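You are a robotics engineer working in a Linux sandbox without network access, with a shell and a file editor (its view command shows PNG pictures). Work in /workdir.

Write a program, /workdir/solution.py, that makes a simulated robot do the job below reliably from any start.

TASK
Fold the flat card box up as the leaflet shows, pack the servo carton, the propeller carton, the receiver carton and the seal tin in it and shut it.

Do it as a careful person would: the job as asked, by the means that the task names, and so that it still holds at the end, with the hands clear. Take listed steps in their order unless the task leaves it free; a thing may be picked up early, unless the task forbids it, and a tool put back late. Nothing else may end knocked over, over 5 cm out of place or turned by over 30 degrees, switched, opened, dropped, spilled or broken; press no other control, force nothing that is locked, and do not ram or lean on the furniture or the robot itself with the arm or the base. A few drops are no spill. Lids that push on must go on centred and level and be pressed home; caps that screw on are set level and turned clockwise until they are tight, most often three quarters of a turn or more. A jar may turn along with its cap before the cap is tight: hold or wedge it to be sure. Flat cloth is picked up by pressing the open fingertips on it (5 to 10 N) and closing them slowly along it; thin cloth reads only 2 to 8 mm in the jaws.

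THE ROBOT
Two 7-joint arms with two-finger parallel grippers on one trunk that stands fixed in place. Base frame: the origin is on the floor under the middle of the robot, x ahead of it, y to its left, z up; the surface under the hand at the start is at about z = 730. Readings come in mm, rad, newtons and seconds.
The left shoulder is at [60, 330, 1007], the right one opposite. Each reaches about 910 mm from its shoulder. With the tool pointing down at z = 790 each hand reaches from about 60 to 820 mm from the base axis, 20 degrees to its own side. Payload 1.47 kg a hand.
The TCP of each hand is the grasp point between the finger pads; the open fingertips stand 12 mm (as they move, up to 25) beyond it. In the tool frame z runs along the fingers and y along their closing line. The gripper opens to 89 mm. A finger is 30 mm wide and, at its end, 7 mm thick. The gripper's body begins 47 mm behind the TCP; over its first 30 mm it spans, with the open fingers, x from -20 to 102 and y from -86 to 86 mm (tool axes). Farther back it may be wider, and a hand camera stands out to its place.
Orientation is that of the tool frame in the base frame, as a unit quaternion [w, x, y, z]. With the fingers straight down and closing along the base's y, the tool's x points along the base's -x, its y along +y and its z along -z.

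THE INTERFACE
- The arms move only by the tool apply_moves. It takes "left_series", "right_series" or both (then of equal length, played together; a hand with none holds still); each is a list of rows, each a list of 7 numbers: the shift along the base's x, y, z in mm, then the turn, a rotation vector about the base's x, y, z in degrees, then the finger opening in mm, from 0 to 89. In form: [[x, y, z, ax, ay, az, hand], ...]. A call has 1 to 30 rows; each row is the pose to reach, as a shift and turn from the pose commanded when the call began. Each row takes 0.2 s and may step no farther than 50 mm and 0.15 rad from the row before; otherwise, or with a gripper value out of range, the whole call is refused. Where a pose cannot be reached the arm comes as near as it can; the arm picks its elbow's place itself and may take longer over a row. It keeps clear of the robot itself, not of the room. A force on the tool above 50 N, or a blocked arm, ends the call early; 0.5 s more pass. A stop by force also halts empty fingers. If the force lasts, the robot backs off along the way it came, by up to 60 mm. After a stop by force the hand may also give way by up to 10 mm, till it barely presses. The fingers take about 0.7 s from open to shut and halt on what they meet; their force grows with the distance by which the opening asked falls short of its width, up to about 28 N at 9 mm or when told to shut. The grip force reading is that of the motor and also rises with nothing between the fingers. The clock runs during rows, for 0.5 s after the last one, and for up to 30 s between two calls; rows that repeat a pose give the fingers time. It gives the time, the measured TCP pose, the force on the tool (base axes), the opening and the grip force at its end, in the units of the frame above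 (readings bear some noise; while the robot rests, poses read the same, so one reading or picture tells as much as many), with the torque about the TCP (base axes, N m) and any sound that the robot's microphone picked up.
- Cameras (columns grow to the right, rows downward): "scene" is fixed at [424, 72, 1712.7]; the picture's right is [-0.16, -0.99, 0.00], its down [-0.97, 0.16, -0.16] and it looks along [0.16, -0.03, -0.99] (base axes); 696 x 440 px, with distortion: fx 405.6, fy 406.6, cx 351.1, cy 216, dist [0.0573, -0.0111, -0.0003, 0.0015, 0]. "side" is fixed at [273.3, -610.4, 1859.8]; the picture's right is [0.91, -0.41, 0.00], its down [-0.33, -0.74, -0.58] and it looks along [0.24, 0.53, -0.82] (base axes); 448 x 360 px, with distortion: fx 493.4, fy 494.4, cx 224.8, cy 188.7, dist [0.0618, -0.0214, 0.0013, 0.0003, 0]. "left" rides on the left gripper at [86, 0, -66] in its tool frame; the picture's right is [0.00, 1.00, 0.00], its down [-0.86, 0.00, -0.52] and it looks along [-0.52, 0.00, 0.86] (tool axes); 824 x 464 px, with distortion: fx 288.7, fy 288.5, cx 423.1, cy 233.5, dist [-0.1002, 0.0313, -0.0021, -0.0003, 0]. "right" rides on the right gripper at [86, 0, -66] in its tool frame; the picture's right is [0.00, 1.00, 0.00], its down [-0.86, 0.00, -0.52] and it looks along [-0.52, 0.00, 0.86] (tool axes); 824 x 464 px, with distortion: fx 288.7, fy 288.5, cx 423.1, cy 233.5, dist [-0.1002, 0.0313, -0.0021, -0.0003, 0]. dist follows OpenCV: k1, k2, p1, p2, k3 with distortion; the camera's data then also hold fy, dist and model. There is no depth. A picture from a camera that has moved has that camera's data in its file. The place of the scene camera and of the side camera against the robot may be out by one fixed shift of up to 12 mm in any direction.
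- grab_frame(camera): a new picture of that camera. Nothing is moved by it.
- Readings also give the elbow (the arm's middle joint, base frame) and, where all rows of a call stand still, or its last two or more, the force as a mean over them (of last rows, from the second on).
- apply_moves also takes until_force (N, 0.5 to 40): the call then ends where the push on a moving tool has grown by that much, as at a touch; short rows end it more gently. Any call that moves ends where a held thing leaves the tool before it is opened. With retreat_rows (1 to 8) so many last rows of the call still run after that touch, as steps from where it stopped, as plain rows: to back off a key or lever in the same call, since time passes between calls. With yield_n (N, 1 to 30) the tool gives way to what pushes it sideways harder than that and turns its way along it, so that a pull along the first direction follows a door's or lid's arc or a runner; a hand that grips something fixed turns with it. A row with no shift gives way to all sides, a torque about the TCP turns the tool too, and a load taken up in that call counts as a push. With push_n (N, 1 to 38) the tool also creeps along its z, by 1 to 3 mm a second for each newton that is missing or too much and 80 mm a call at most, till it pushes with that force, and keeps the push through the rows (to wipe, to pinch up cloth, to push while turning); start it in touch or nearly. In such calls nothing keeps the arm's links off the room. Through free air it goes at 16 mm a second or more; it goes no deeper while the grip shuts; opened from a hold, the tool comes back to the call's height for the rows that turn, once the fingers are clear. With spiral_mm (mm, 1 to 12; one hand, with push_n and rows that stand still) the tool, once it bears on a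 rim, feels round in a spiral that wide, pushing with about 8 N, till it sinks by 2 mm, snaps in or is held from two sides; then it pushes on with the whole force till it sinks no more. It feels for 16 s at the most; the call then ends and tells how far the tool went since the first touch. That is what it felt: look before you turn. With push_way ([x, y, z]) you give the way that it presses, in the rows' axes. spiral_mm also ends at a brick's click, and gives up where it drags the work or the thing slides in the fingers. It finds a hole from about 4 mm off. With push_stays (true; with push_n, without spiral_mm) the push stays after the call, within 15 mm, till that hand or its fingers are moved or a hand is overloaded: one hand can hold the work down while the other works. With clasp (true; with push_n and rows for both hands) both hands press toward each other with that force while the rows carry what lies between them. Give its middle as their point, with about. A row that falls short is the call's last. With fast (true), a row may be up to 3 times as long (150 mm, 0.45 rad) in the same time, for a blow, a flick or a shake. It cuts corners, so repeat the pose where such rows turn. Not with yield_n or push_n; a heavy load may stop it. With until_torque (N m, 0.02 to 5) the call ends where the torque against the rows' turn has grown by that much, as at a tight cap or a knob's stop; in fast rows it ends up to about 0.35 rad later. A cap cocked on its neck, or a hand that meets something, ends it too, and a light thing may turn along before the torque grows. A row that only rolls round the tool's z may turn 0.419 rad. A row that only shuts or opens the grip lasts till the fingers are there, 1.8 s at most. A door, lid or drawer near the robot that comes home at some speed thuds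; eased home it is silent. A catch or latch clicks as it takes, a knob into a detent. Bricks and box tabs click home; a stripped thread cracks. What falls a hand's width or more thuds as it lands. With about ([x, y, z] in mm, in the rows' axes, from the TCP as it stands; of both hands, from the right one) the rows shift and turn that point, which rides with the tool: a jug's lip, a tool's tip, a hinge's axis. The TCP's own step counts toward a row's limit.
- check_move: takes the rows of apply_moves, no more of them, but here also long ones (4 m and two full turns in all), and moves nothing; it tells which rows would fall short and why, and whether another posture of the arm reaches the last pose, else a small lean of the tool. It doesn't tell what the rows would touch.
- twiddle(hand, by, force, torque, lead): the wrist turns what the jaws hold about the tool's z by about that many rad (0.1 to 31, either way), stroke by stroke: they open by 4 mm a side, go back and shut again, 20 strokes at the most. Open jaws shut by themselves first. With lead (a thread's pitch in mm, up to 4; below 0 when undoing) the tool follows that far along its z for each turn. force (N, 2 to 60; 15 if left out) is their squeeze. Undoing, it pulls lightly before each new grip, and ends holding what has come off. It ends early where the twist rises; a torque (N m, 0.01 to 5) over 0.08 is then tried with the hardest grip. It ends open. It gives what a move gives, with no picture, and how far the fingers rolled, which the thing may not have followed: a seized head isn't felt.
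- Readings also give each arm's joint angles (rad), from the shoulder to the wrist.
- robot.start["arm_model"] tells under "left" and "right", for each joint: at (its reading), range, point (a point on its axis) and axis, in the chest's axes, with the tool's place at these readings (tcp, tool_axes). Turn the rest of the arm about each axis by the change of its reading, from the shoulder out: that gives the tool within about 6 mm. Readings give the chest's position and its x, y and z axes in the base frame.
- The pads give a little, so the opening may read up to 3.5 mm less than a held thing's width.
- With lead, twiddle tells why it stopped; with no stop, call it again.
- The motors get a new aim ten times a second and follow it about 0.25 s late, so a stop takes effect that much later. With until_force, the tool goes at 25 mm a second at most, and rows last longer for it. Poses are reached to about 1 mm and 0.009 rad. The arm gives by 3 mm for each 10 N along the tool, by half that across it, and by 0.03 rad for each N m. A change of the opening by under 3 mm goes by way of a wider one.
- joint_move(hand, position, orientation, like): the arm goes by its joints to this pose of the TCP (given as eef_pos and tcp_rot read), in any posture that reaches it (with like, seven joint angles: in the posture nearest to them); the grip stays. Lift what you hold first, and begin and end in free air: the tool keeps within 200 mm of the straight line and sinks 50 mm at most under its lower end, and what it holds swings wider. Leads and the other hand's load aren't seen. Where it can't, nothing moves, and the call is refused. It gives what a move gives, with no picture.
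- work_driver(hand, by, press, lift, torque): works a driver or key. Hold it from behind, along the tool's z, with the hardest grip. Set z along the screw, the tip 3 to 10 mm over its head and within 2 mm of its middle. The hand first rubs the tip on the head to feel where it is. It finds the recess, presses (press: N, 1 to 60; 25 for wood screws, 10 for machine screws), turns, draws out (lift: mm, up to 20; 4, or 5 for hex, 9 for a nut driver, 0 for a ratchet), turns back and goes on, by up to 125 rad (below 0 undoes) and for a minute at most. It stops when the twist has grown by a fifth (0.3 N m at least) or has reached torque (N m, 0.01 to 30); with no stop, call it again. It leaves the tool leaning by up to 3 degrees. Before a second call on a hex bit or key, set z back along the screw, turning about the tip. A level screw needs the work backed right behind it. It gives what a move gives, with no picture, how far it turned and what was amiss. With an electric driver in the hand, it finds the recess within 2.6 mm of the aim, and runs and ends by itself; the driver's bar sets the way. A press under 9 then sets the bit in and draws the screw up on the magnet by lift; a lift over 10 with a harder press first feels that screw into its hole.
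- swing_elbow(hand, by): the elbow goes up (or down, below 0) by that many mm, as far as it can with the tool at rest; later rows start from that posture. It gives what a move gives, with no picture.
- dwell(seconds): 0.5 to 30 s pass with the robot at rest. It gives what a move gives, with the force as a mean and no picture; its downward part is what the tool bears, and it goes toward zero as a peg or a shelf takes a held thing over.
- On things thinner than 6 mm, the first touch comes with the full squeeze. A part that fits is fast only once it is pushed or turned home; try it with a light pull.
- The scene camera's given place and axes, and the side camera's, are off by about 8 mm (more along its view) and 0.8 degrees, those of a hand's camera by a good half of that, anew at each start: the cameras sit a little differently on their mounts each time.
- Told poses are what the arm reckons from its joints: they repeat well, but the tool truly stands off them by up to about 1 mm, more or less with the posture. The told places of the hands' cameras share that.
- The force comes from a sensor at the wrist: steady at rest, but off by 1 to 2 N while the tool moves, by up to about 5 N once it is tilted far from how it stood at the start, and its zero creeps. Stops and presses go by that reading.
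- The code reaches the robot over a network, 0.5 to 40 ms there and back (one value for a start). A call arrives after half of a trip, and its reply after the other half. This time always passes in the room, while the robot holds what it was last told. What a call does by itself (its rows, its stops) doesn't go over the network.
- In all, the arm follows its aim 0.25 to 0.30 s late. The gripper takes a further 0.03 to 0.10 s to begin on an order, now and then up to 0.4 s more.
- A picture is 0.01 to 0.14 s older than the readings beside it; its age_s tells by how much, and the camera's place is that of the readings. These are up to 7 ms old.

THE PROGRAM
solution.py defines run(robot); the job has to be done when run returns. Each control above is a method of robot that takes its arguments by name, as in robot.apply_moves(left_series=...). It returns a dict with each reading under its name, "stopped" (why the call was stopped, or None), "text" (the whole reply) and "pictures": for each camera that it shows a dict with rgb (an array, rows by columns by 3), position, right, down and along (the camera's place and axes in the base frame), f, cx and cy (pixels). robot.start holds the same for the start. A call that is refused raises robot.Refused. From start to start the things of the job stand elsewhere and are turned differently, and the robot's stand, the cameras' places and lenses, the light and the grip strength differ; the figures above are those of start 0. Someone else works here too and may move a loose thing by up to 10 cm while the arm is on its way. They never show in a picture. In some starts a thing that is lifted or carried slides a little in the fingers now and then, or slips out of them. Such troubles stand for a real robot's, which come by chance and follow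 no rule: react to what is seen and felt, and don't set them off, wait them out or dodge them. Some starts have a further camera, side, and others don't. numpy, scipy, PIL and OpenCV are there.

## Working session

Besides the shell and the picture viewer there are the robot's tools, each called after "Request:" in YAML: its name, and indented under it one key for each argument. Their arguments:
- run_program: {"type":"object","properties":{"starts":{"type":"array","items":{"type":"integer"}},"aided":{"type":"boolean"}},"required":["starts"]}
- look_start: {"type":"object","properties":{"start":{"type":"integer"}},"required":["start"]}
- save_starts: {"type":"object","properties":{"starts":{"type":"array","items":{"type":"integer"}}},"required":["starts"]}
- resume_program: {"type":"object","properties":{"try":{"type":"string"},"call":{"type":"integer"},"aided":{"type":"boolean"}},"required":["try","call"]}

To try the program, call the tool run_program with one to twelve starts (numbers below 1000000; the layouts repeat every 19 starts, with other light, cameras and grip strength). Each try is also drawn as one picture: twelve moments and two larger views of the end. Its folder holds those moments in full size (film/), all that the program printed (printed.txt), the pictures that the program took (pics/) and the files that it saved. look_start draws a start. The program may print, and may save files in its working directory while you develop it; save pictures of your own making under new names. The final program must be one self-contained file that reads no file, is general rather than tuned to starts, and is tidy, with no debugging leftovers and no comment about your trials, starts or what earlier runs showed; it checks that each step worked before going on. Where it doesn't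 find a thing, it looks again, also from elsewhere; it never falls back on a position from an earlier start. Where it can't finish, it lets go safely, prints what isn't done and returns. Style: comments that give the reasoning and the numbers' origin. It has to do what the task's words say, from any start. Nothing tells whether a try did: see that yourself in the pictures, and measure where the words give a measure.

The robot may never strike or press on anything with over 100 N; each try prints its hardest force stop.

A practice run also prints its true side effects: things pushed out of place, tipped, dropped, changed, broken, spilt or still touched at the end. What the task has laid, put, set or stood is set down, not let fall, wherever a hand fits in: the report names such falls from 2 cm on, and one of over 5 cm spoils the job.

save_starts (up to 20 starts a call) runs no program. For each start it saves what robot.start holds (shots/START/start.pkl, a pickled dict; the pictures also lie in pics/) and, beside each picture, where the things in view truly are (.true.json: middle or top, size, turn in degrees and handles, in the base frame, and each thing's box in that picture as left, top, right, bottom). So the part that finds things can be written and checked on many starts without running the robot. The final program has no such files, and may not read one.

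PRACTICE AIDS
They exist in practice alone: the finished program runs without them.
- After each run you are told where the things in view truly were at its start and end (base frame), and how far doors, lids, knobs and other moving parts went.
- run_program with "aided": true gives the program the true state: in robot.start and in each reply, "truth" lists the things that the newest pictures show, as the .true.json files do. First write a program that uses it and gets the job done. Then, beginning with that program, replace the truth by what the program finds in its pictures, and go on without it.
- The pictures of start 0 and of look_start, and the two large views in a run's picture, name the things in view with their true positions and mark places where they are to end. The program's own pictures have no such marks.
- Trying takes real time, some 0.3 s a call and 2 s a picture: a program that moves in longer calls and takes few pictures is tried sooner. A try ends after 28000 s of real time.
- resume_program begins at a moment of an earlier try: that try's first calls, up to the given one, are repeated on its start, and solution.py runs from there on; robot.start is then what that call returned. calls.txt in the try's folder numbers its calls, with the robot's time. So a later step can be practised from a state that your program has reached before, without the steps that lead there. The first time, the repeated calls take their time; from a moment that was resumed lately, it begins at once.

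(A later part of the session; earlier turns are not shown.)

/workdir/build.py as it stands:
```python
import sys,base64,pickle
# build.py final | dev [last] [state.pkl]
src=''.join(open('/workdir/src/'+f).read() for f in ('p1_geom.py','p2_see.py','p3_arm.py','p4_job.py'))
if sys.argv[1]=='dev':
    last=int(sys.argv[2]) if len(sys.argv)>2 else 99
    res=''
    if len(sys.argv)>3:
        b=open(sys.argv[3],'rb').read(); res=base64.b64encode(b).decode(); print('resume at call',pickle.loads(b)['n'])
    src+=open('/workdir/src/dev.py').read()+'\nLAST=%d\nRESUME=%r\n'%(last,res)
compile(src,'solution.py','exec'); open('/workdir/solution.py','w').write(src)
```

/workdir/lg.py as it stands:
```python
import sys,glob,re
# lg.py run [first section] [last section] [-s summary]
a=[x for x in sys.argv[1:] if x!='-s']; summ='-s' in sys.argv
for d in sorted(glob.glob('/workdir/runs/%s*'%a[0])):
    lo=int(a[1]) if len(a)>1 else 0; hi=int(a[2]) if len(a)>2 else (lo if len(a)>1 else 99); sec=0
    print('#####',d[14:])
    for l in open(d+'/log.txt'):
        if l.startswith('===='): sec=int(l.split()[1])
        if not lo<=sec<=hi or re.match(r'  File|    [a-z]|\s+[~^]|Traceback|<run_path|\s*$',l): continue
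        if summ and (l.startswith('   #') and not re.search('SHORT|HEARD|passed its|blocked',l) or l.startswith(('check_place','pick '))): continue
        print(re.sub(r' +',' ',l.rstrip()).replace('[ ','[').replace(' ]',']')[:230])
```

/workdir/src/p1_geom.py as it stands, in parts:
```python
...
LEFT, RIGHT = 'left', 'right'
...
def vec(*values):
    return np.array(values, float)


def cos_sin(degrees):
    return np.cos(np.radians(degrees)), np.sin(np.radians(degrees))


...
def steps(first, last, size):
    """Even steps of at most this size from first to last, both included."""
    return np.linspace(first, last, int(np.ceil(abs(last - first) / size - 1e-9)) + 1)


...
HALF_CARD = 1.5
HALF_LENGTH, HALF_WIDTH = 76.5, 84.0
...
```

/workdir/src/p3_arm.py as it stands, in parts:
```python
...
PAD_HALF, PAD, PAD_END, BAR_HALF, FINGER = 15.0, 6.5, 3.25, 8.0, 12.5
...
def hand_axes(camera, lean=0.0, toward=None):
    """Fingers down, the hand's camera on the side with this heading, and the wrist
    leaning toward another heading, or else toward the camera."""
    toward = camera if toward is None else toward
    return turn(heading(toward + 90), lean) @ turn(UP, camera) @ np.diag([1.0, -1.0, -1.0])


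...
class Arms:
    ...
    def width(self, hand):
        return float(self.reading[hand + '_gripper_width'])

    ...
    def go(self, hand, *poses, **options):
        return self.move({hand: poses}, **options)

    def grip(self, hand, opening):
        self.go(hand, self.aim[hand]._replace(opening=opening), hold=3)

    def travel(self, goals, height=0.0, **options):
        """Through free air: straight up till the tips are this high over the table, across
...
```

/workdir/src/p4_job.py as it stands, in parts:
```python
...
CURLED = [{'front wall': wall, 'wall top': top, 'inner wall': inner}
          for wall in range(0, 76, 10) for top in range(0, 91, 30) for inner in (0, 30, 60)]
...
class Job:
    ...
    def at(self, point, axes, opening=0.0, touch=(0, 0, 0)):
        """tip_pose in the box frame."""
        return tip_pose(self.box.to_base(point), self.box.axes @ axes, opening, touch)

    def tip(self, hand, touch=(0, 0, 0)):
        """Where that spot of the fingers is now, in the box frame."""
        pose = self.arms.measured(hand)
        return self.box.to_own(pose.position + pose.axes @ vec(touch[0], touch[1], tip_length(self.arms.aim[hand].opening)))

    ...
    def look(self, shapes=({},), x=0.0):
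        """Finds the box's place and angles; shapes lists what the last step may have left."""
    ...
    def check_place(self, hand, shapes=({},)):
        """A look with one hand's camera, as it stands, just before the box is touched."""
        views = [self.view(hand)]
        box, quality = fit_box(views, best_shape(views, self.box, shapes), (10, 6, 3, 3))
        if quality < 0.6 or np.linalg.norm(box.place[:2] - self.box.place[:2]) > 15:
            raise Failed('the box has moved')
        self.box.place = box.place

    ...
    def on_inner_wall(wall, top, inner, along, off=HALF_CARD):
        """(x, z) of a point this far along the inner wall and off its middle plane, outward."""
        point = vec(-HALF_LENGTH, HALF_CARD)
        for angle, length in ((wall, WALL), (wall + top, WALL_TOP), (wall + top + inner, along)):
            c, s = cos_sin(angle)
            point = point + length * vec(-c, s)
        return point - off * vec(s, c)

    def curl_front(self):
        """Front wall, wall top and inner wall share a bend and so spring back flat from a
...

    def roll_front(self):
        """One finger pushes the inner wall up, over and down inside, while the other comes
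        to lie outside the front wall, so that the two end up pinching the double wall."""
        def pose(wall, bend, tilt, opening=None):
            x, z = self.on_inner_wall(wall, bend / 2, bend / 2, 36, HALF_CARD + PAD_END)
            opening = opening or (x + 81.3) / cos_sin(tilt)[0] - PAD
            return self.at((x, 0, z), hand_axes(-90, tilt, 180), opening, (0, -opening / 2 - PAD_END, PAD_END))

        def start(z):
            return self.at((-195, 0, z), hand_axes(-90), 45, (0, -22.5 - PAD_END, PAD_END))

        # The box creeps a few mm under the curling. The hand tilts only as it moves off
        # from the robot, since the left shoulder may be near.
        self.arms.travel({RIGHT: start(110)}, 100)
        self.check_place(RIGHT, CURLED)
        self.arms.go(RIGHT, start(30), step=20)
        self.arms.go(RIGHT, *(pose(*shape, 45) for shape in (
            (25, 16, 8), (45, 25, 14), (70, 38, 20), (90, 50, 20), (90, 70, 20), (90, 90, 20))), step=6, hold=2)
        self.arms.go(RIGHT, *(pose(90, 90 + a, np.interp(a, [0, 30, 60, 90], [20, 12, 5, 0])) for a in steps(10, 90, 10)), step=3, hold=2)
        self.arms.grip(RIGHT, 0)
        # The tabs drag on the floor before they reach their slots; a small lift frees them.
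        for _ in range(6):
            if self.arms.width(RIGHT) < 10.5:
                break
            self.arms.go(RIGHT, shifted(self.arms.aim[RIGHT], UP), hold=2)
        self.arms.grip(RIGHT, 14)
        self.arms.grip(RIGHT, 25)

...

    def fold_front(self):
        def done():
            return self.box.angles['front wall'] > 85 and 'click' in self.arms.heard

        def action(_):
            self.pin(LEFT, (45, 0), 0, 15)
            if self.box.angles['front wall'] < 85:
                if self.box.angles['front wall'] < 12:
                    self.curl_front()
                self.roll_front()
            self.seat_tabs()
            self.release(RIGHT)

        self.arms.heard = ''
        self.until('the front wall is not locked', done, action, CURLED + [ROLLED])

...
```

```bash
cd /workdir; python3 lg.py 036_start2 4 | cut -c1-250 | head -48; python3 lg.py 036_start11 4 | cut -c1-250 | sed -n 14,50p
```

```text
##### 036_start2
==== 4 folding the front wall call 126 t=309 real 425
 #127 314s pin:905 L[48.3 -0.8 74.6] w70 F[-0.1 -0.4 -0.1]
check_place #128 q1.00 [459.7 49.1 -0.1] err [-0.3 -1.9 -0.1]
 #129 316s pin:907 L[32. -0.3 12.2] w70 F[-0.2 -0.3 0.2]
 #130 318s pin:908 L[32. -0.9 5.9] w71 F[-1.6 1.2 11.1] || (460,50,-1)
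 #131 320s pin:909 L[31.9 -1.3 4.9] w73 F[-5.8 3.1 22.9]
check_place #132 q0.90 [460.4 48.7 -0.1] err [0.4 -1.3 0.9]
 #133 324s feel_table:953 R[-202.8 14.2 7.5] w45 F[-0.2 0.2 0.] || (461,50,-1)
 #134 326s feel_table:954 R[-203.2 14.6 -0.2] w45 F[-0. 0.4 -0.2]
 #135 327s feel_table:959 R[-202.7 14.9 0.2] w45 F[-0.1 0.2 -0.1]
 #136 329s curl_front:1094 R[-193.9 15. 0.] w45 F[-5.8 -0.2 1.6]
 #137 330s curl_front:1098 R[-193.2 14.8 0.1] w45 F[-6.2 0.9 0.8] || (462,50,-1)
 #138 333s curl_front:1099 R[-188.4 14.6 26.] w45 F[-5. 0.3 0.3] || (463,49,-1) FW=8 WT=6 IW=6
 #139 334s curl_front:1100 R[-188.5 15.6 18.8] w45 F[-4.3 0.7 0.5]
 #140 336s curl_front:1101 R[-188.5 13. 18.3] w45 F[-10.4 -0.1 1.7] || (465,49,-1) FW=7 WT=7 IW=7
 #141 341s curl_front:1103 R[-139.2 11.8 72.4] w45 F[-2.8 0.7 1.] || FW=30 WT=42 IW=13
 #142 344s curl_front:1103 R[-103.3 11.4 76.9] w45 F[-2.7 -0.1 2.] || FW=45 WT=67 IW=12
 #143 347s curl_front:1104 R[-215.3 13.8 81.5] w45 F[0.2 0.3 -0.1] || FW=19 WT=32 IW=1
 #144 348s roll_front:1119 R[-215.1 14. 100.7] w45 F[0.1 0. -0.2]
 #145 352s roll_front:1119 R[-220.7 0.6 106.6] w45 F[0.2 0.5 -0.3]
check_place #146 q0.91 [464.4 48.6 -0.7] err [-0.6 -0.4 0.3]
 #147 354s roll_front:1121 R[-219.8 -0.2 26.7] w45 F[-0.1 0.7 0.1]
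 #148 359s roll_front:1122 R[-103.7 -0.5 77.1] w45 F[-1.8 0.8 0.] || FW=58 WT=54 IW=6
 #149 363s roll_front:1122 R[-56. 0.4 50.5] w46 F[-0.4 0.5 4.5] || LS=84 RS=84 FW=88 LFE=100 RFE=100 WT=71 IW=12
 #150 367s roll_front:1124 R[-66.4 1. 20.7] w21 F[-0.5 -4.1 16.7] || LS=91 RS=91 FW=90 LFE=91 RFE=91 WT=98 IW=58
 #151 369s roll_front:1125 R[-66.5 1. 20.7] w21 F[-0.6 -4.3 16.9] || LFE=90 RFE=90
 #152 370s roll_front:1130 R[-66.6 1. 20.7] w21 F[0. -2.3 14.8]
 #153 371s roll_front:1130 R[-66.7 1. 20.8] w21 F[0.2 -1.9 14.2]
 #154 372s roll_front:1130 R[-66.8 1.1 20.8] w21 F[1. -0.9 12.2] || IW=59
 #155 373s roll_front:1130 R[-67. 1.1 20.8] w20 F[1.9 -0. 10.3]
 #156 374s roll_front:1130 R[-67.2 0.9 21.] w20 F[2.4 1. 8.3] || FW=89 IW=60
 #157 376s roll_front:1130 R[-67.5 0.9 21.1] w20 F[3.1 1.7 6.2]
 #158 377s roll_front:1131 R[-67.6 0.8 21.2] w20 F[-2.1 0.1 0.6] || WT=96 IW=63
 #159 379s roll_front:1132 R[-65.4 1.1 22.6] w25 F[2.1 0.5 1.3] || FW=88 WT=95 IW=54
 #160 380s seat_tabs:1139 R[-72.8 -0.2 109.9] w25 F[0.1 0.6 -0.3] || (465,48,-1) LS=90 RS=88 FW=51 LFE=88 RFE=89 WT=58 IW=34
 #161 382s seat_tabs:1139 R[-72.2 -0.3 110.4] w0 F[0.3 0.6 0.]
check_place #162 q0.54 [464.4 48.6 -0.7] err [-0.6 0.6 0.3]
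Trying again: the box has moved
 #163 383s withdraw:882 L[31. 1.7 15.3] w73 F[0.9 -0.2 1.6] || (463,49,-1) RFE=88 STOP stopped in row 4 (left hand): the held thing left the tool; the commanded pose is now the measured one
 #164 385s withdraw:882 L[48.7 -0.2 80.1] w70 F[0. -0.1 0.2]
 #165 387s look:660 L[49.3 -0.6 198.7] w70 F[-0.2 -0.2 0.4] R[-73. -0.4 199.1] w0 F[0.2 0.7 0.]
 #166 391s look:660 L[-1.6 150.4 197.3] w87 F[0. -0.1 0.1] R[-0.4 -149.9 199.6] w89 F[0.4 0.8 0.1]
look #168 q0.99 [463.6 49.6 -0.6] err [0.6 0.6 0.4] FW=49 WT=61 IW=31 LS=91 LFE=86 LBE=90 RS=89 RFE=88 RBE=88
 truth (463,49,-1) t0 LS=90 RS=88 FW=51 LBE=90 LFE=88 RFE=88 RBE=90 WT=58 IW=34
 #169 396s pin:905 L[48.4 0.5 74.3] w70 F[0. 0. 0.2]
check_place #170 q0.98 [463.2 48.2 -0.4] err [0.2 -0.8 0.6]
 #171 398s pin:907 L[31.6 -0.7 11.5] w70 F[0.2 -0.1 0.3]
 #148 357s curl_front:1099 R[-188.7 15.4 26.9] w44 F[-4.2 -0.6 -0.1] || FW=9 WT=6 IW=6
 #149 359s curl_front:1100 R[-188.6 16.5 19.6] w44 F[-3.4 -0.9 -0.1] || FW=8
 #150 360s curl_front:1101 R[-188.7 14.2 19.9] w45 F[-7.8 -1.9 1.1] || (463,217,0) FW=7 WT=7
 #151 365s curl_front:1103 R[-139.3 12.8 72.3] w44 F[-2.2 0.8 0.9] || (464,217,0) FW=29 WT=43 IW=14
 #152 368s curl_front:1103 R[-103.5 12.5 76.7] w44 F[-1.9 -0.3 1.4] || FW=44 WT=69 IW=12
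 #153 371s curl_front:1104 R[-213.9 13.5 81.3] w45 F[0.8 -0.4 -0.4] || FW=18 WT=33 IW=1
 #154 372s roll_front:1119 R[-213.7 13.5 100.1] w45 F[0.7 -0.5 -0.4]
 #155 376s roll_front:1119 R[-219.5 0.3 106.1] w45 F[0.2 -0.4 -0.3]
check_place #156 q0.87 [462. 214.4 -0.5] err [-2. -2.6 -0.5]
 #157 378s roll_front:1121 R[-221.1 0.2 27.] w45 F[-0.1 -0. 0.2]
 #158 383s roll_front:1122 R[-105. 0.4 77.1] w44 F[-1.8 0.4 0.4] || FW=54 WT=57 IW=6
 #159 386s roll_front:1122 R[-57.4 0.8 50.9] w46 F[-0.7 -0.3 4.3] || LS=84 RS=84 FW=86 LFE=99 RFE=101 WT=72 IW=12
 #160 391s roll_front:1124 R[-65.9 1.6 20.4] w21 F[3.2 -2.4 12.] || LS=91 RS=92 FW=90 LFE=91 RFE=91 WT=98 IW=58
 #161 392s roll_front:1125 R[-66.1 1.7 20.5] w21 F[3. -2.5 12.2] || LFE=90 RFE=90
 #162 393s roll_front:1130 R[-66.3 1.6 20.5] w21 F[3.4 -1.7 10.6] || IW=59
 #163 395s roll_front:1130 R[-66.7 1.6 20.4] w21 F[3.9 -0.8 8.9] || FW=89 IW=60
 #164 396s roll_front:1130 R[-67. 1.6 20.4] w20 F[4.5 0.1 7.1] || IW=61
 #165 398s roll_front:1130 R[-67. 1.6 20.4] w20 F[5.1 1. 5.5] || WT=97 IW=62
 #166 399s roll_front:1130 R[-67.1 1.6 20.5] w20 F[5. 2.6 3.7] || (464,216,0)
 #167 400s roll_front:1130 R[-67.1 1.6 20.5] w20 F[5.5 3.6 2.1] || WT=96 IW=63
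 #168 402s roll_front:1131 R[-67.4 1.3 20.5] w20 F[0.7 0.6 -0.4] || IW=64
 #169 403s roll_front:1132 R[-66.8 1.2 21.3] w25 F[2.2 0.1 1.1] || FW=88 IW=57
 #170 405s seat_tabs:1139 R[-73.2 -0. 51.1] w25 F[-1.1 -1.5 1.9] || LS=88 RS=88 FW=72 LFE=88 RFE=88 WT=72 IW=40 SHORT right row 2 (row 2: the arm would meet the other arm; short by 29.0 mm and 0.0 rad)
Trying again: an arm fell short: row 2 (row 2: the arm would meet the other arm; short by 29.0 mm and 0.0 rad)
 #171 406s withdraw:882 L[30.2 2.1 14.3] w70 F[-0.1 -0.4 0.1] || (465,217,0) FW=70 STOP stopped in row 4 (left hand): the held thing left the tool; the commanded pose is now the measured one
 #172 408s withdraw:882 L[50.2 0.8 82.8] w70 F[-0.4 -0.6 -0.3] || FW=69
 #173 411s withdraw:882 R[-74. 0.4 131.2] w25 F[0.1 -0.2 -0.2] || FW=51 WT=57 IW=36
 #174 412s look:660 L[50.6 0.5 200.7] w70 F[-0.3 -0.5 -0.1] R[-73.9 0.2 200.5] w25 F[0.1 -0.2 -0.1]
 #175 416s look:660 L[-1.2 150. 199.5] w88 F[-0.2 -0.2 -0.1] R[-0.7 -150.1 200.2] w89 F[0.4 -0.3 -0.3]
look #177 q0.99 [465.9 216.4 -0.2] err [0.9 -0.6 -0.2] FW=47 WT=61 IW=31 LS=88 LFE=88 LBE=89 RS=89 RFE=88 RBE=91
 truth (465,217,0) t0 LS=88 RS=88 FW=51 LBE=89 LFE=88 RFE=88 RBE=90 WT=57 IW=36
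 #178 421s pin:905 L[48.5 -0.2 74.] w70 F[-0.2 -0.5 -0.4]
check_place #179 q0.98 [465.8 215.7 -0.1] err [0.8 -1.3 -0.1]
 #180 423s pin:907 L[32.5 0.2 11.9] w70 F[0.1 -0.4 -0.4]
 #181 425s pin:908 L[31.5 -0.2 6.8] w72 F[-2.3 0.1 11.]
 #182 426s pin:909 L[31.6 -0.5 6.3] w73 F[-8.2 0.9 22.9] || (466,217,0)
check_place #183 q0.88 [466.3 215.7 -0.1] err [0.3 -1.3 -0.1]
```

```bash
cd /workdir && for r in 036_start1/ 036_start2/ 036_start9/ 036_start11/ 036_start15/ 036_start17/; do echo $r; grep -B1 "==== 4" runs/${r}log.txt | head -1; done; for r in runs/03[0-4]*; do ls $r | tr '\n' ' '; echo; done; grep -l "IW=" runs/0[23]*/printed.txt | head -20
```

```text
036_start1/
      truth (460,184,0) t0 LS=80 RS=80 LBE=88 LFE=87 RFE=88 RBE=90
036_start2/
      truth (460,51,0) t0 LS=80 RS=80 LBE=90 LFE=88 RFE=88 RBE=90
036_start9/
      truth (461,56,-1) t0 LS=80 RS=78 LBE=89 LFE=87 RFE=89 RBE=91
036_start11/
      truth (458,217,0) t0 LS=80 RS=79 LBE=89 LFE=88 RFE=90 RBE=90
036_start15/
      truth (472,210,1) t0 LS=80 RS=79 LBE=88 LFE=87 RFE=87 RBE=90
036_start17/
      truth (521,139,0) t0 LS=79 RS=79 LBE=90 LFE=85 RFE=88 RBE=90
calls.txt film film.png pics printed.txt solution.py 
calls.txt film film.png pics printed.txt solution.py 
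calls.txt film film.png pics printed.txt solution.py 
calls.txt film film.png pics printed.txt solution.py 
calls.txt film film.png log.txt pics printed.txt solution.py 
calls.txt film film.png log.txt pics printed.txt solution.py state1.pkl state2.pkl 
runs/020_start0/printed.txt
runs/021_start0/printed.txt
runs/023_start0/printed.txt
runs/035_start10/printed.txt
runs/036_start1/printed.txt
runs/036_start11/printed.txt
runs/036_start15/printed.txt
runs/036_start17/printed.txt
runs/036_start2/printed.txt
runs/036_start9/printed.txt
```

```bash
cd /workdir && for r in 020 021 023; do echo $r; grep -E "IW=" runs/${r}_start0/printed.txt | cut -c1-200 | tail -22; done; for s in 1 9 15 17; do python3 lg.py 036_start$s/ 4 | grep -E "roll_front:112[24]" | head -3 | tail -2; done
```

```text
020
start [-68.2   2.3  21.4] [3.8 2.2 3.2] [521, 116, 731] 5.0 t0 WT=98 IW=52 FW=88 LFE=90 RFE=90 RS=90 LS=90
a [-66.5  -0.8  21.5] [2.5 0.8 1.8] [521, 116, 731] 5.0 t0 WT=97 IW=52 FW=88 RFE=90 LFE=90 RS=90 LS=90
(22, 20.9, 3.3) [-68.7  -1.   20.5] [3.3 1.7 0.7] [521, 116, 731] 5.0 t0 WT=97 IW=61 FW=89 RFE=90 LFE=90 RS=90 LS=90
(19, 20.9, 3.2) [-68.9  -1.1  20.5] [4.2 1.5 0.2] [521, 116, 731] 5.0 t0 WT=97 IW=61 FW=89 RFE=90 LFE=90 RS=90 LS=90
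(16, 20.4, 10.8) [-69.6  -1.4  20.7] [7.2 2.9 0. ] [520, 115, 731] 5.0 t0 WT=96 IW=63 FW=89 RFE=90 LFE=90 RS=90 LS=90
(13, 20.0, 15.7) [-69.8  -1.5  20.9] [7.2 1.3 0. ] [520, 115, 731] 5.0 t0 WT=95 IW=65 FW=89 RFE=90 LFE=90 RS=90 LS=90
(10, 18.8, 27.0) [-70.6  -1.6  20.8] [8.1 2.2 0.1] [520, 115, 731] 5.0 t0 WT=90 IW=72 FW=89 RFE=90 LFE=90 RS=90 LS=90
(17.6, 23.0) [-71.4  -1.3  21.5] [6.5 0.7 0.3] [520, 115, 731] 5.0 t0 WT=84 IW=81 FW=89 RFE=90 LFE=90 RS=90 LS=90
(16.0, 19.4) [-72.3  -1.6  21.8] [ 5.3  1.1 -1.8] [520, 115, 731] 5.0 t0 WT=79 IW=88 FW=89 RFE=90 LFE=90 RS=89 LS=89
(9.2, 18.1) [-75.1  -2.3  22.5] [ 3.7  0.5 -3.1] [519, 115, 731] 5.0 t0 WT=71 IW=109 FW=90 RFE=90 LFE=90 RS=88 LS=88
(9.2, 17.9) [-75.1  -2.3  22.6] [ 3.9  1.  -5.7] [519, 115, 732] 5.0 t0 WT=71 IW=109 FW=90 RFE=90 LFE=90 RS=88 LS=88
(9.2, 17.2) [-75.2  -2.2  23.3] [ 4.5  1.5 -6.6] [519, 115, 732] 5.0 t0 WT=71 IW=109 FW=90 RFE=90 LFE=90 BW=1 RS=88 LS=88
021
start [-73.1  -1.2  22.4] [ 3.7  0.5 -3.1] [519, 115, 731] 5.0 t0 WT=71 IW=109 FW=90 RFE=90 LFE=90 RS=88 LS=88
(9.2, 17.4) [-73.1  -1.2  22.4] [ 2.  -1.5 -0.4] [519, 115, 731] 5.0 t0 WT=71 IW=109 FW=90 RFE=90 LFE=90 RS=88 LS=88
(8, 9.7, 3.3) [-73.2  -0.4  22.2] [ 2.3 -0.7 -0.3] [519, 115, 731] 5.0 t0 WT=76 IW=105 FW=90 LFE=90 RFE=90 RS=88 LS=88
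(11, 11.6, 0.8) [-73.6   0.4  22.3] [ 1.8  0.3 -0.5] [519, 115, 731] 5.0 t0 WT=77 IW=102 FW=90 LFE=90 RFE=90 RS=89 LS=89
(14, 13.6, 0.0) [-74.2   0.   22.2] [ 0.2  0.2 -0.1] [519, 115, 731] 5.0 t0 WT=77 IW=102 FW=90 LFE=90 RFE=90 RS=89 LS=89
(25, 24.8, 0.1) [-74.6  -0.1  22.4] [-0.1  0.1 -0.1] [519, 115, 731] 5.0 t0 WT=77 IW=102 FW=90 LFE=90 RFE=90 RS=89 LS=89
up [-85.8   1.8  71.4] [-0.1 -0.   0.4] [519, 115, 731] 5.0 t0 WT=77 FW=90 IW=102 LFE=90 RS=89 LS=89 RFE=90
end [517, 116, 731] 5.0 t0 WT=78 IW=102 FW=90 RFE=90 RS=89 LS=89
023
seat [-71.1   0.4  51.3] [-1.6 -4.1 11.3] [518, 116, 731] 5.0 t0 WT=81 IW=98 FW=90 click, click
seated [-73.1   0.   69.5] [-0.1  0.2  0. ] [517, 117, 732] 5.0 t0 WT=81 IW=98 FW=90
pinch [-73.    0.   15.5] [-0.1  0.2  0.1] [517, 117, 732] 5.0 t0 WT=82 IW=99 FW=90
drag [-182.5    0.3   15.7] [-0.1  0.2 -0. ] [408, 108, 732] 5.0 t0 WT=82 IW=99 FW=90
in [-85.6 -45.8  32.4] [-6.7 -1.4  2.4] [412, 107, 732] 5.0 t0 WT=82 FW=90 IW=97
15 [-69.8 -45.4  71. ] [-6.7 -2.4  2.8] [414, 107, 752] 5.0 t15 WT=82 FW=90 LID=1 IW=97 BW=14
30 [-43.6 -45.1 105.2] [-5.  -1.8  3.7] [422, 108, 770] 5.0 t30 WT=82 FW=90 IW=97 BW=30
45 [-11.5 -44.8 132.2] [-3.2 -1.2  3.3] [434, 109, 787] 5.0 t45 WT=82 FW=90 IW=97 LID=1 BW=44
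60 [ 26.6 -44.8 149.9] [-2.3 -0.8  4.2] [451, 110, 798] 5.0 t61 FW=90 WT=82 IW=97 BW=61
75 [ 67.9 -44.4 157.9] [-1.   0.2  5. ] [470, 112, 806] 5.0 t76 FW=90 IW=97 WT=82 BW=76
90 [108.5 -44.3 155.8] [-1.  -0.   6.3] [490, 114, 808] 5.0 t91 FW=90 IW=97 WT=82 BW=91
set [-56.8 -44.7 131.4] [-0.4  0.1  0.4] [430, 108, 781] 5.0 t40 FW=90 WT=82 IW=97 BW=40Traceback (most recent call last):
  File "/workdir/lg.py", line 7, in <module>
    for l in open(d+'/log.txt'):
             ~~~~^^^^^^^^^^^^^^
NotADirectoryError: [Errno 20] Not a directory: '/workdir/runs/036_start1/calls.txt/log.txt'
Traceback (most recent call last):
  File "/workdir/lg.py", line 7, in <module>
    for l in open(d+'/log.txt'):
             ~~~~^^^^^^^^^^^^^^
NotADirectoryError: [Errno 20] Not a directory: '/workdir/runs/036_start9/calls.txt/log.txt'
Traceback (most recent call last):
  File "/workdir/lg.py", line 7, in <module>
    for l in open(d+'/log.txt'):
             ~~~~^^^^^^^^^^^^^^
NotADirectoryError: [Errno 20] Not a directory: '/workdir/runs/036_start15/calls.txt/log.txt'
Traceback (most recent call last):
  File "/workdir/lg.py", line 7, in <module>
    for l in open(d+'/log.txt'):
             ~~~~^^^^^^^^^^^^^^
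NotADirectoryError: [Errno 20] Not a directory: '/workdir/runs/036_start17/calls.txt/log.txt'
```

```bash
cd /workdir && sed -i "s|glob.glob('/workdir/runs/%s\*'%a\[0\])|glob.glob('/workdir/runs/%s*'%a[0] if not a[0].endswith('/') else '/workdir/runs/'+a[0][:-1])|" lg.py && python3 lg.py 036_start9/ 4 | cut -c1-280 | sed -n 48,64p; python3 lg.py 036_start17/ 4 | cut -c1-250 | grep -A7 -E "roll_front:1121" | tail -28; ls runs/036_start9/film
```

```text
check_place #171 q0.98 [463.8 53.9 -0.5] err [-1.2 -1.1 0.5]
 #172 405s pin:907 L[32.1 0.8 11.5] w70 F[0.2 -0.5 -0.1]
 #173 406s pin:908 L[30.9 -0.5 5.9] w71 F[-1.8 1.4 10.4]
 #174 408s pin:909 L[31.2 -1.2 5.3] w73 F[-6. 3.5 21.6]
check_place #175 q0.90 [463.9 53.7 -0.5] err [-1.1 -1.3 0.5]
 #176 411s roll_front:1119 R[-221. -0.2 107.3] w45 F[0.1 0.3 -0.2] || (465,54,-1)
check_place #177 q0.92 [460.1 54.3 -0.4] err [-4.9 0.3 0.6]
 #178 413s roll_front:1121 R[-220.9 -0. 26.4] w45 F[0.5 0.1 0.2] || (466,54,-1)
 #179 418s roll_front:1122 R[-104.7 0.1 76.6] w45 F[0.2 0.2 0.2]
 #180 421s roll_front:1122 R[-61.8 1.4 50.5] w47 F[-6.1 -2.9 9.2] || LS=90 RS=89 FW=56 LFE=96 RFE=99 WT=80 IW=38
 #181 426s roll_front:1124 R[-44.7 2.3 44.8] w10 F[19.4 -10.9 42.5] || LS=89 RS=92 FW=73 LFE=88 RFE=103 WT=66 IW=52 STOP stopped in row 20 (right hand): the arm was blocked (hand on the other arm); the commanded pose is now the me
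Trying again: stopped in row 20 (right hand): the arm was blocked (hand on the other arm); the commanded pose is now the measured one
 #182 427s withdraw:882 L[36.8 -0.4 8.3] w69 F[0.2 -0.6 0.] || RS=91 FW=72 RFE=100 WT=68 IW=50 STOP stopped in row 3 (right hand): the held thing left the tool; the commanded pose is now the measured one
 #183 429s withdraw:882 L[54.1 -2.2 81.5] w70 F[-0.1 -0.4 -0.4]
 #184 431s withdraw:882 R[-50.6 1.5 124.9] w10 F[0.2 0.1 -0.2] || RS=88 FW=51 LFE=87 RFE=89 WT=57 IW=37
 #185 432s look:660 L[54.3 -2.4 199.5] w70 F[0.3 -0.4 -0.5] R[-50.5 0.6 199.5] w10 F[0.2 0.3 0.]
 #186 436s look:660 L[-1.3 150.5 197.4] w87 F[0.1 0.2 0.3] R[-0.9 -149.8 199.2] w88 F[0.2 0.2 -0.1]
 #182 423s roll_front:1130 R[-66.7 0.9 20.8] w20 F[4.1 -0.5 9.4] || FW=89 IW=60
--
 #204 457s roll_front:1121 R[-220.7 0.9 26.4] w44 F[0.4 0.3 -0.3] || (531,136,0)
 #205 462s roll_front:1122 R[-104.1 0.5 75.9] w45 F[-0.3 0.3 -0.6] || (532,136,0)
 #206 465s roll_front:1122 R[-59.5 2.3 50.3] w46 F[-4. -1.1 6.] || LS=90 RS=90 FW=63 LFE=98 RFE=100 WT=79 IW=36
 #207 470s roll_front:1124 R[-45.3 3.9 46.3] w10 F[17.5 -3.3 37.4] || LS=89 RS=91 FW=74 LFE=88 WT=68 IW=49 STOP stopped in row 20 (right hand): the arm was blocked; the commanded pose is now the measured one
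Trying again: stopped in row 20 (right hand): the arm was blocked; the commanded pose is now the measured one
 #208 471s withdraw:882 L[37.8 1.7 6.] w70 F[-1.7 0.2 4.6] || RS=90 RFE=93 WT=69 IW=47 STOP stopped in row 1 (right hand): the held thing left the tool; the commanded pose is now the measured one
 #209 472s withdraw:882 L[56.8 1.1 79.7] w70 F[-0.1 0.1 0.1] || FW=73 RFE=92
 #210 474s withdraw:882 R[-49.7 2.1 126.1] w10 F[-0.1 0.3 -0.6] || (533,136,0) LS=88 RS=88 FW=51 LFE=86 RFE=88 WT=57 IW=35
--
 #223 494s roll_front:1121 R[-220.8 0.4 25.7] w46 F[-0.2 0.4 -0.3] || (535,135,0)
 #224 499s roll_front:1122 R[-104.1 0.2 76.] w46 F[-0.4 0.4 -0.5]
 #225 503s roll_front:1122 R[-59.4 1.5 50.1] w47 F[-4.6 -1.5 6.6] || (536,135,0) LS=90 RS=90 FW=64 LFE=97 RFE=100 WT=79 IW=36
 #226 507s roll_front:1124 R[-58. 2.1 25.7] w31 F[12.7 1.6 15.7] || FW=88 LFE=90 RFE=90 WT=85 IW=66
 #227 509s roll_front:1125 R[-57.9 2.1 25.5] w31 F[13.1 1.6 15.3] || WT=86 IW=65
 #228 510s roll_front:1130 R[-57.9 2.1 25.4] w31 F[13.6 2.3 14.1] || (535,135,0) WT=87 IW=64
 #229 511s roll_front:1130 R[-58.1 2. 25.4] w31 F[14.7 3.9 11.1] || IW=63
 #230 512s roll_front:1130 R[-58.1 2. 25.4] w31 F[15.4 4.8 9.2]
--
 #256 549s roll_front:1121 R[-220.7 -0.9 26.] w45 F[-0.2 0.7 -0.2] || (537,134,0)
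 #257 554s roll_front:1122 R[-103.7 -0.4 75.5] w45 F[-0.6 0.1 -0.4] || (537,133,0)
 #258 557s roll_front:1122 R[-61.8 0.9 51.9] w47 F[-7.4 -3.8 9.] || (538,134,0) LS=90 RS=89 FW=44 LFE=98 RFE=100 WT=77 IW=45
 #259 562s roll_front:1124 R[-57.1 2.4 29.8] w30 F[11.1 -0.6 21.9] || RS=90 FW=57 LFE=94 RFE=99 WT=66 IW=54
 #260 563s roll_front:1125 R[-57.9 2.4 29.9] w30 F[10.7 -1. 22.2] || FW=56 LFE=90 RFE=96 WT=65 IW=55
 #261 564s roll_front:1130 R[-58.4 2.3 30.] w30 F[11.8 0.1 20.4] || LFE=88 RFE=93
 #262 566s roll_front:1130 R[-59. 2.3 29.9] w30 F[10.3 -0. 19.6] || FW=55 RFE=91
 #263 567s roll_front:1130 R[-59.3 2.3 30.] w30 F[11.2 0.9 18.] || RFE=89
00_0s.png
01_19s.png
02_48s.png
03_69s.png
04_117s.png
05_141s.png
06_195s.png
07_235s.png
08_302s.png
09_357s.png
10_445s.png
11_519s.png
```

```bash
cd /workdir && python3 - <<'EOF'
s=open('build.py').read()
s=s.replace("compile(src,","import os\nif sys.argv[1]=='dev' and os.environ.get('EXP'): src+=open('/workdir/src/'+os.environ['EXP']).read()\ncompile(src,")
open('build.py','w').write(s)
EOF
cat > src/exp1.py <<'EOF'
def exp(self):
    self.box.place=vec(464.4,48.6,-0.7); self.arms.aim[RIGHT]=self.arms.aim[RIGHT]._replace(opening=45)
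    def pose(wall, bend, tilt, along=36):
        x, z = self.on_inner_wall(wall, bend / 2, bend / 2, along, HALF_CARD + PAD_END)
        opening = (x + 81.3) / cos_sin(tilt)[0] - PAD
        return self.at((x, 0, z), hand_axes(-90, tilt, 180), opening, (0, -opening / 2 - PAD_END, PAD_END))
    for b,t,al in ((100,17,36),(110,14,37),(120,11,38),(130,7,39),(140,3,40),(150,0,41)):
        self.arms.go(RIGHT,pose(90,b,t,al),step=3,hold=1)
    z=self.tip(RIGHT)[2]
    def pinch(x,z,t,o=0): return self.at((x,0,z),hand_axes(-90,t,180),o)
    self.arms.go(RIGHT,pinch(-70,z,0,22),step=3,hold=1)
    self.arms.go(RIGHT,pinch(-76,z,0),step=3,hold=3)
    for i in range(1,7):
        if self.arms.width(RIGHT)<10.5: break
        self.arms.go(RIGHT,pinch(-76,z+i,2*i),hold=2)
    self.arms.go(RIGHT,pinch(-73.5,z+2,0),hold=2)
    self.arms.grip(RIGHT,14); self.arms.grip(RIGHT,25)
    self.arms.go(RIGHT,pinch(-73.5,60,0,25),step=10)
    self.arms.grip(RIGHT,0)
    for z in (47,44,42):
        self.arms.go(RIGHT,pinch(-73,z,0),step=2,hold=4)
    self.arms.go(RIGHT,pinch(-73,60,0),step=5)
STEPS=list(STEPS); STEPS[4]=(exp,'exp')
EOF
EXP=exp1.py python3 build.py dev 5 runs/036_start2/state4.pkl; sed -n 148,150p runs/036_start2/calls.txt | cut -c1-200
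```

```text
resume at call 126
148 359.3 s apply_moves
149 362.6 s apply_moves
150 367.2 s apply_moves
```

Request:
resume_program:
  try: "036_start2"
  call: 149
  aided: true

```text
start 2: the program ran to its end; ended at 390 s after 18 calls; force stops 0; side effects: spares box is still touched; picture: runs/037_start2/film.png
truly, at the start (base frame, mm): flat card box middle [426.0, 51.0, 731.0], turned -115.0 degrees; servo carton middle [343.0, -259.0, 740.0], turned -4.0 degrees; flat card box inside top [428.0, 50.0, 733.0], turned -115.0 degrees; propeller carton middle [467.0, -161.0, 739.0], turned 172.0 degrees; receiver carton middle [529.0, -191.0, 739.0], turned -86.0 degrees; seal tin middle [675.0, -186.0, 739.0], turned 40.0 degrees; flat card box left side middle [471.0, 149.0, 731.0], turned to 0.0 degrees (shut 90.0, open 0.0); flat card box right back ear middle [472.0, -89.0, 731.0], turned to 0.0 degrees (shut 90.0, open 0.0); flat card box right lid wing middle [566.0, -121.0, 731.0], turned to 0.0 degrees (shut 90.0, open 0.0); flat card box back wall middle [518.0, 9.0, 731.0], turned to -0.0 degrees (shut 90.0, open 0.0); flat card box left back ear middle [562.0, 107.0, 731.0], turned to 0.0 degrees (shut 90.0, open 0.0); flat card box front wall middle [335.0, 93.0, 731.0], turned to -0.0 degrees (shut 90.0, open 0.0); flat card box left front ear middle [378.0, 192.0, 731.0], turned to -0.0 degrees (shut 90.0, open 0.0); flat card box wall top middle [310.0, 104.0, 731.0], turned to -0.0 degrees (shut 90.0, open 0.0); flat card box right side middle [381.0, -47.0, 731.0], turned to 0.0 degrees (shut 90.0, open 0.0); flat card box inner wall middle [285.0, 116.0, 731.0], turned to 0.0 degrees (shut 90.0, open 0.0)
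truly, at the end (base frame, mm): flat card box middle [464.0, 48.0, 731.0], turned -91.0 degrees; servo carton middle [343.0, -259.0, 740.0], turned -4.0 degrees; flat card box inside top [466.0, 48.0, 733.0], turned -91.0 degrees; propeller carton middle [467.0, -161.0, 739.0], turned 172.0 degrees; receiver carton middle [529.0, -191.0, 739.0], turned -86.0 degrees; seal tin middle [675.0, -186.0, 739.0], turned 40.0 degrees; flat card box wall top middle [391.0, 49.0, 780.0], turned to 87.2 degrees (shut 90.0, open 0.0); flat card box inner wall middle [395.0, 49.0, 756.0], turned to 91.9 degrees (shut 90.0, open 0.0); flat card box front wall middle [387.0, 49.0, 756.0], turned to 89.4 degrees (shut 90.0, open 0.0); flat card box right back ear middle [537.0, -10.0, 755.0], turned to 89.5 degrees (shut 90.0, open 0.0); flat card box back wall middle [565.0, 47.0, 732.0], turned to 0.3 degrees (shut 90.0, open 0.0); flat card box left back ear middle [538.0, 104.0, 755.0], turned to 89.5 degrees (shut 90.0, open 0.0); flat card box right front ear middle [390.0, -6.0, 755.0], turned to 89.6 degrees (shut 90.0, open 0.0); flat card box left front ear middle [392.0, 104.0, 755.0], turned to 89.6 degrees (shut 90.0, open 0.0); flat card box right side middle [463.0, -36.0, 756.0], turned to 90.1 degrees (shut 90.0, open 0.0); flat card box left side middle [465.0, 132.0, 756.0], turned to 90.1 degrees (shut 90.0, open 0.0)
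truly, parts that move: flat card box left side turns from 90 (shut) to 0 (open) degrees: 0 at the start, 0 to 149 on the way, 90.1 at the end; flat card box right back ear turns from 90 (shut) to 0 (open) degrees: 0 at the start, -27.9 to 152.7 on the way, 89.5 at the end; flat card box right lid wing turns from 90 (shut) to 0 (open) degrees: 0 at the start, 0 to 0 on the way, 0 at the end; flat card box back wall turns from 90 (shut) to 0 (open) degrees: -0 at the start, -0 to 0.3 on the way, 0.3 at the end; flat card box left back ear turns from 90 (shut) to 0 (open) degrees: 0 at the start, -38.2 to 152.8 on the way, 89.5 at the end; flat card box front wall turns from 90 (shut) to 0 (open) degrees: -0 at the start, -0 to 90.6 on the way, 89.4 at the end; flat card box left front ear turns from 90 (shut) to 0 (open) degrees: -0 at the start, -38.2 to 150.3 on the way, 89.6 at the end; flat card box wall top turns from 90 (shut) to 0 (open) degrees: -0 at the start, -0 to 98.4 on the way, 87.2 at the end
ALL DONE
end calls 144 t=390 real 40 (464,48,-1) t0 LS=90 RS=90 FW=89 LBE=90 LFE=90 RFE=90 RBE=90 WT=87 IW=92
```

```bash
cd /workdir && python3 lg.py 037 4
```

```text
##### 037_start2
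==== 4 exp call 127 t=364 real 1
 #128 365s exp:1428 R[-57.8 0. 41.8] w42 F[0.8 0.5 3.6] || LS=88 RS=89 LFE=96 RFE=97 WT=85
 #129 366s exp:1428 R[-57.6 0.1 35.4] w42 F[0.2 0.8 3.4] || LS=90 RS=90 FW=90 LFE=91 RFE=94 WT=95 IW=11
 #130 368s exp:1428 R[-57.9 0.5 31.3] w41 F[1. 1.6 4.3] || RFE=93 WT=98 IW=16
 #131 369s exp:1428 R[-59.2 0.3 25.6] w38 F[1.1 0.4 4.6] || (465,48,-1) LFE=90 RFE=92 IW=27
 #132 370s exp:1428 R[-60.6 0.1 20.6] w34 F[1.3 0.5 4.7] || RFE=91 IW=39
 #133 371s exp:1428 R[-62.1 0. 15.4] w30 F[1.6 0.9 3.8] || RFE=90 IW=49
 #134 373s exp:1431 R[-66.2 -0.3 13.9] w23 F[7.5 2.2 0.4] || FW=89 WT=97 IW=62
 #135 375s exp:1432 R[-73.9 -0.8 15.4] w10 F[6.1 0. 4.2] || (464,48,-1) FW=90 WT=71 IW=109
 #136 376s exp:1436 R[-73.9 -0.8 15.3] w9 F[2.4 -0.6 2.]
 #137 378s exp:1437 R[-75.5 -0.3 14.6] w14 F[0.6 0.2 -0.1] || WT=79 IW=100
 #138 379s exp:1437 R[-75.6 -0.4 13.7] w25 F[0.2 0.4 -0.1]
 #139 381s exp:1438 R[-75.4 -0.7 58.] w25 F[0.3 0.4 0.3]
 #140 383s exp:1439 R[-75.7 -0.3 58.5] w0 F[0.2 0.5 -0.]
 #141 385s exp:1441 R[-73.9 -0.8 51.2] w0 F[-3.4 -4.7 13.1] || FW=91 WT=82 IW=98 HEARD click, click
 #142 387s exp:1441 R[-73.8 -0.7 50.8] w0 F[-4.4 -6.3 18.6] || WT=86 IW=94
 #143 389s exp:1441 R[-73.6 -0.6 50.7] w0 F[-5.5 -7.3 20.9] || WT=87 IW=92
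 #144 390s exp:1442 R[-74.8 -0.7 57.6] w0 F[0.3 1. -0.3] || FW=89
ALL DONE
end calls 144 t=390 real 40 (464,48,-1) t0 LS=90 RS=90 FW=89 LBE=90 LFE=90 RFE=90 RBE=90 WT=87 IW=92
```

```bash
cd /workdir && python3 - <<'EOF'
s=open('src/p4_job.py').read()
a=s.index('    def roll_front(self):'); b=s.index('    def fold_front(self):')
s=s[:a]+'''    def raise_front(self):
        """Stands the curled wall up. The open fingers end with one outside the front wall and
        one on the inner wall. They tilt only as they move off from the robot, since the left
        shoulder may be near."""
        def pose(x, z, tilt, finger=1):
            return self.at((x, 0, z), hand_axes(-90, tilt, 180), 45, (0, -finger * (22.5 + PAD_END), PAD_END))

        self.arms.travel({RIGHT: pose(-195, 113, 0)}, 100)
        self.check_place(RIGHT, CURLED)   # the box creeps a few mm under the curling
        if self.box.angles['wall top'] < 45:   # the inner wall sticks up, and is pushed along
            path = [pose(-195, 33, 0)] + [pose(*self.on_inner_wall(wall, bend / 2, bend / 2, 36, HALF_CARD + PAD_END), tilt)
                                          for wall, bend, tilt in ((25, 16, 8), (45, 25, 14), (70, 38, 20), (90, 50, 20), (90, 70, 20))]
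        else:   # it was rolled before and points inward, so the outer finger has to push
            path = [pose(-150, 100, 20, -1)]
            for wall in steps(self.box.angles['front wall'] - 10, 90, 8):
                c, s = cos_sin(wall)
                path.append(pose(-HALF_LENGTH - 46 * c - 5 * s, HALF_CARD + 46 * s - 5 * c, np.interp(wall, [50, 90], [35, 20]), -1))
        self.arms.go(RIGHT, path[0], step=20)
        self.arms.go(RIGHT, *path[1:], step=6)

    def roll_front(self):
        """The inner finger pushes the inner wall over and down, till the two fingers pinch the double wall."""
        def pose(bend):
            # The finger works toward the edge, for the most leverage in the pinch.
            along, tilt = np.interp(bend, [100, 150], [36, 41]), np.interp(bend, [90, 150], [20, 0])
            x, z = self.on_inner_wall(90, bend / 2, bend / 2, along, HALF_CARD + PAD_END)
            opening = (x + HALF_LENGTH + HALF_CARD + PAD_END) / cos_sin(tilt)[0] - PAD
            return self.at((x, 0, z), hand_axes(-90, tilt, 180), opening, (0, -opening / 2 - PAD_END, PAD_END))

        def pinch(x, rise=0, opening=0):
            return self.at((x, 0, 15 + rise), hand_axes(-90, 2 * rise, 180), opening)

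        self.arms.go(RIGHT, *(pose(bend) for bend in steps(90, 150, 10)), step=3, hold=2)
        self.arms.go(RIGHT, pinch(-70, 0, 22), step=3, hold=1)
        # The tabs drag on the floor before they reach their slots. A pull toward the robot
        # adds to the grip, and a small lift and tilt ease them off the floor.
        for rise in range(8):
            self.arms.go(RIGHT, pinch(-76 - rise / 2, rise), step=3, hold=3)
            if self.arms.width(RIGHT) < 10.5:   # the double wall is 9.7 mm thick
                break
        self.arms.go(RIGHT, pinch(-73), step=3, hold=1)
        self.arms.grip(RIGHT, 14)
        self.arms.grip(RIGHT, 25)

    def seat_tabs(self):
        """Presses on the wall top till both tabs click into their slots. The hand leans to
        the right, to stay out from under the left arm."""
        def pose(z, opening=0):
            return self.at((-73, -10, z), hand_axes(-90, 15), opening, (PAD_HALF, 0, 0))

        self.arms.go(RIGHT, pose(max(60, self.tip(RIGHT)[2]), 25), step=10)
        # The wall is 51 mm high; the arm's give turns the rest into 15 to 25 N.
        for z in (46, 43, 40):
            self.arms.go(RIGHT, pose(58), hold=3)
            self.arms.go(RIGHT, pose(z), step=2, hold=4)
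            if self.arms.heard.count('click') >= 2:
                break
        self.arms.go(RIGHT, pose(60), step=5)

'''+s[b:]
s=s.replace('''                    self.curl_front()
                self.roll_front()
''','''                    self.curl_front()
                self.raise_front()
                self.roll_front()
''')
open('src/p4_job.py','w').write(s)
EOF
cat > src/exp1.py <<'EOF'
def exp(self):
    self.look(CURLED); Job.fold_front(self)
STEPS=list(STEPS); STEPS[4]=(exp,'exp')
EOF
EXP=exp1.py python3 build.py dev 5 runs/036_start11/state4.pkl
```

```text
resume at call 136
```

Request:
resume_program:
  try: "036_start11"
  call: 177
  aided: true

```text
start 11: the program ran to its end; ended at 473 s after 33 calls; force stops 0; side effects: none; picture: runs/038_start11/film.png
truly, at the start (base frame, mm): flat card box middle [343.0, 236.0, 731.0], turned -90.0 degrees; servo carton middle [265.0, 47.0, 740.0], turned -35.0 degrees; flat card box inside top [345.0, 236.0, 733.0], turned -90.0 degrees; propeller carton middle [432.0, -2.0, 739.0], turned 174.0 degrees; receiver carton middle [538.0, 17.0, 739.0], turned 46.0 degrees; seal tin middle [624.0, 4.0, 739.0], turned -127.0 degrees; club t-shirt middle [516.0, -334.0, 732.0], its own corners (two of the hem, then the upper outer ends) [[271.0, -189.0, 732.0], [300.0, -521.0, 732.0], [653.0, -576.0, 733.0], [609.0, -73.0, 733.0]], the middle of its top edge [718.0, -317.0, 732.0], 100% lying open; flat card box left back ear middle [443.0, 345.0, 731.0], turned to 0.0 degrees (shut 90.0, open 0.0); flat card box left side middle [343.0, 345.0, 731.0], turned to 0.0 degrees (shut 90.0, open 0.0); flat card box back wall middle [444.0, 237.0, 731.0], turned to -0.0 degrees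 (shut 90.0, open 0.0); blue test plug middle [437.0, 467.0, 736.0], turned 90.0 degrees; flat card box left lid wing middle [542.0, 335.0, 731.0], turned to 0.0 degrees (shut 90.0, open 0.0); flat card box lid middle [539.0, 237.0, 731.0], turned to -0.0 degrees (shut 90.0, open 0.0); blue test lead middle [342.0, 490.0, 733.0]; blue test plug middle [437.0, 513.0, 736.0], turned 90.0 degrees; flat card box left front ear middle [240.0, 344.0, 731.0], turned to -0.0 degrees (shut 90.0, open 0.0)
truly, at the end (base frame, mm): flat card box middle [467.0, 216.0, 731.0], turned -90.0 degrees; servo carton middle [262.0, -28.0, 740.0], turned -180.0 degrees; flat card box inside top [469.0, 216.0, 733.0], turned -90.0 degrees; propeller carton middle [432.0, -2.0, 739.0], turned 174.0 degrees; receiver carton middle [538.0, 17.0, 739.0], turned 46.0 degrees; seal tin middle [624.0, 4.0, 739.0], turned -127.0 degrees; flat card box left side middle [467.0, 301.0, 756.0], turned to 89.4 degrees (shut 90.0, open 0.0); flat card box right side middle [467.0, 132.0, 756.0], turned to 89.4 degrees (shut 90.0, open 0.0); flat card box left front ear middle [394.0, 271.0, 756.0], turned to 89.6 degrees (shut 90.0, open 0.0); flat card box right front ear middle [394.0, 161.0, 756.0], turned to 89.6 degrees (shut 90.0, open 0.0); flat card box left back ear middle [541.0, 273.0, 756.0], turned to 88.8 degrees (shut 90.0, open 0.0); flat card box right back ear middle [540.0, 159.0, 756.0], turned to 90.2 degrees (shut 90.0, open 0.0); flat card box wall top middle [394.0, 216.0, 780.0], turned to 80.8 degrees (shut 90.0, open 0.0); blue test plug middle [437.0, 467.0, 736.0], turned 90.0 degrees; flat card box inner wall middle [397.0, 216.0, 757.0], turned to 98.2 degrees (shut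 90.0, open 0.0); flat card box front wall middle [390.0, 216.0, 756.0], turned to 89.5 degrees (shut 90.0, open 0.0)
truly, parts that move: flat card box left back ear turns from 90 (shut) to 0 (open) degrees: 0 at the start, -30.7 to 151.8 on the way, 88.8 at the end; flat card box left side turns from 90 (shut) to 0 (open) degrees: 0 at the start, 0 to 147.3 on the way, 89.4 at the end; flat card box back wall turns from 90 (shut) to 0 (open) degrees: -0 at the start, -0 to 0.3 on the way, 0.1 at the end; flat card box left lid wing turns from 90 (shut) to 0 (open) degrees: 0 at the start, 0 to 0.1 on the way, 0.1 at the end; flat card box lid turns from 90 (shut) to 0 (open) degrees: -0 at the start, -0.1 to -0 on the way, -0.1 at the end; flat card box left front ear turns from 90 (shut) to 0 (open) degrees: -0 at the start, -30.7 to 151.4 on the way, 89.6 at the end; flat card box right side turns from 90 (shut) to 0 (open) degrees: 0 at the start, 0 to 146.9 on the way, 89.4 at the end; flat card box right back ear turns from 90 (shut) to 0 (open) degrees: 0 at the start, -28.8 to 153.1 on the way, 90.2 at the end
ALL DONE
end calls 169 t=473 real 64 (467,216,0) t0 LS=89 RS=89 FW=90 LBE=89 LFE=90 RFE=90 RBE=90 WT=81 IW=98
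```

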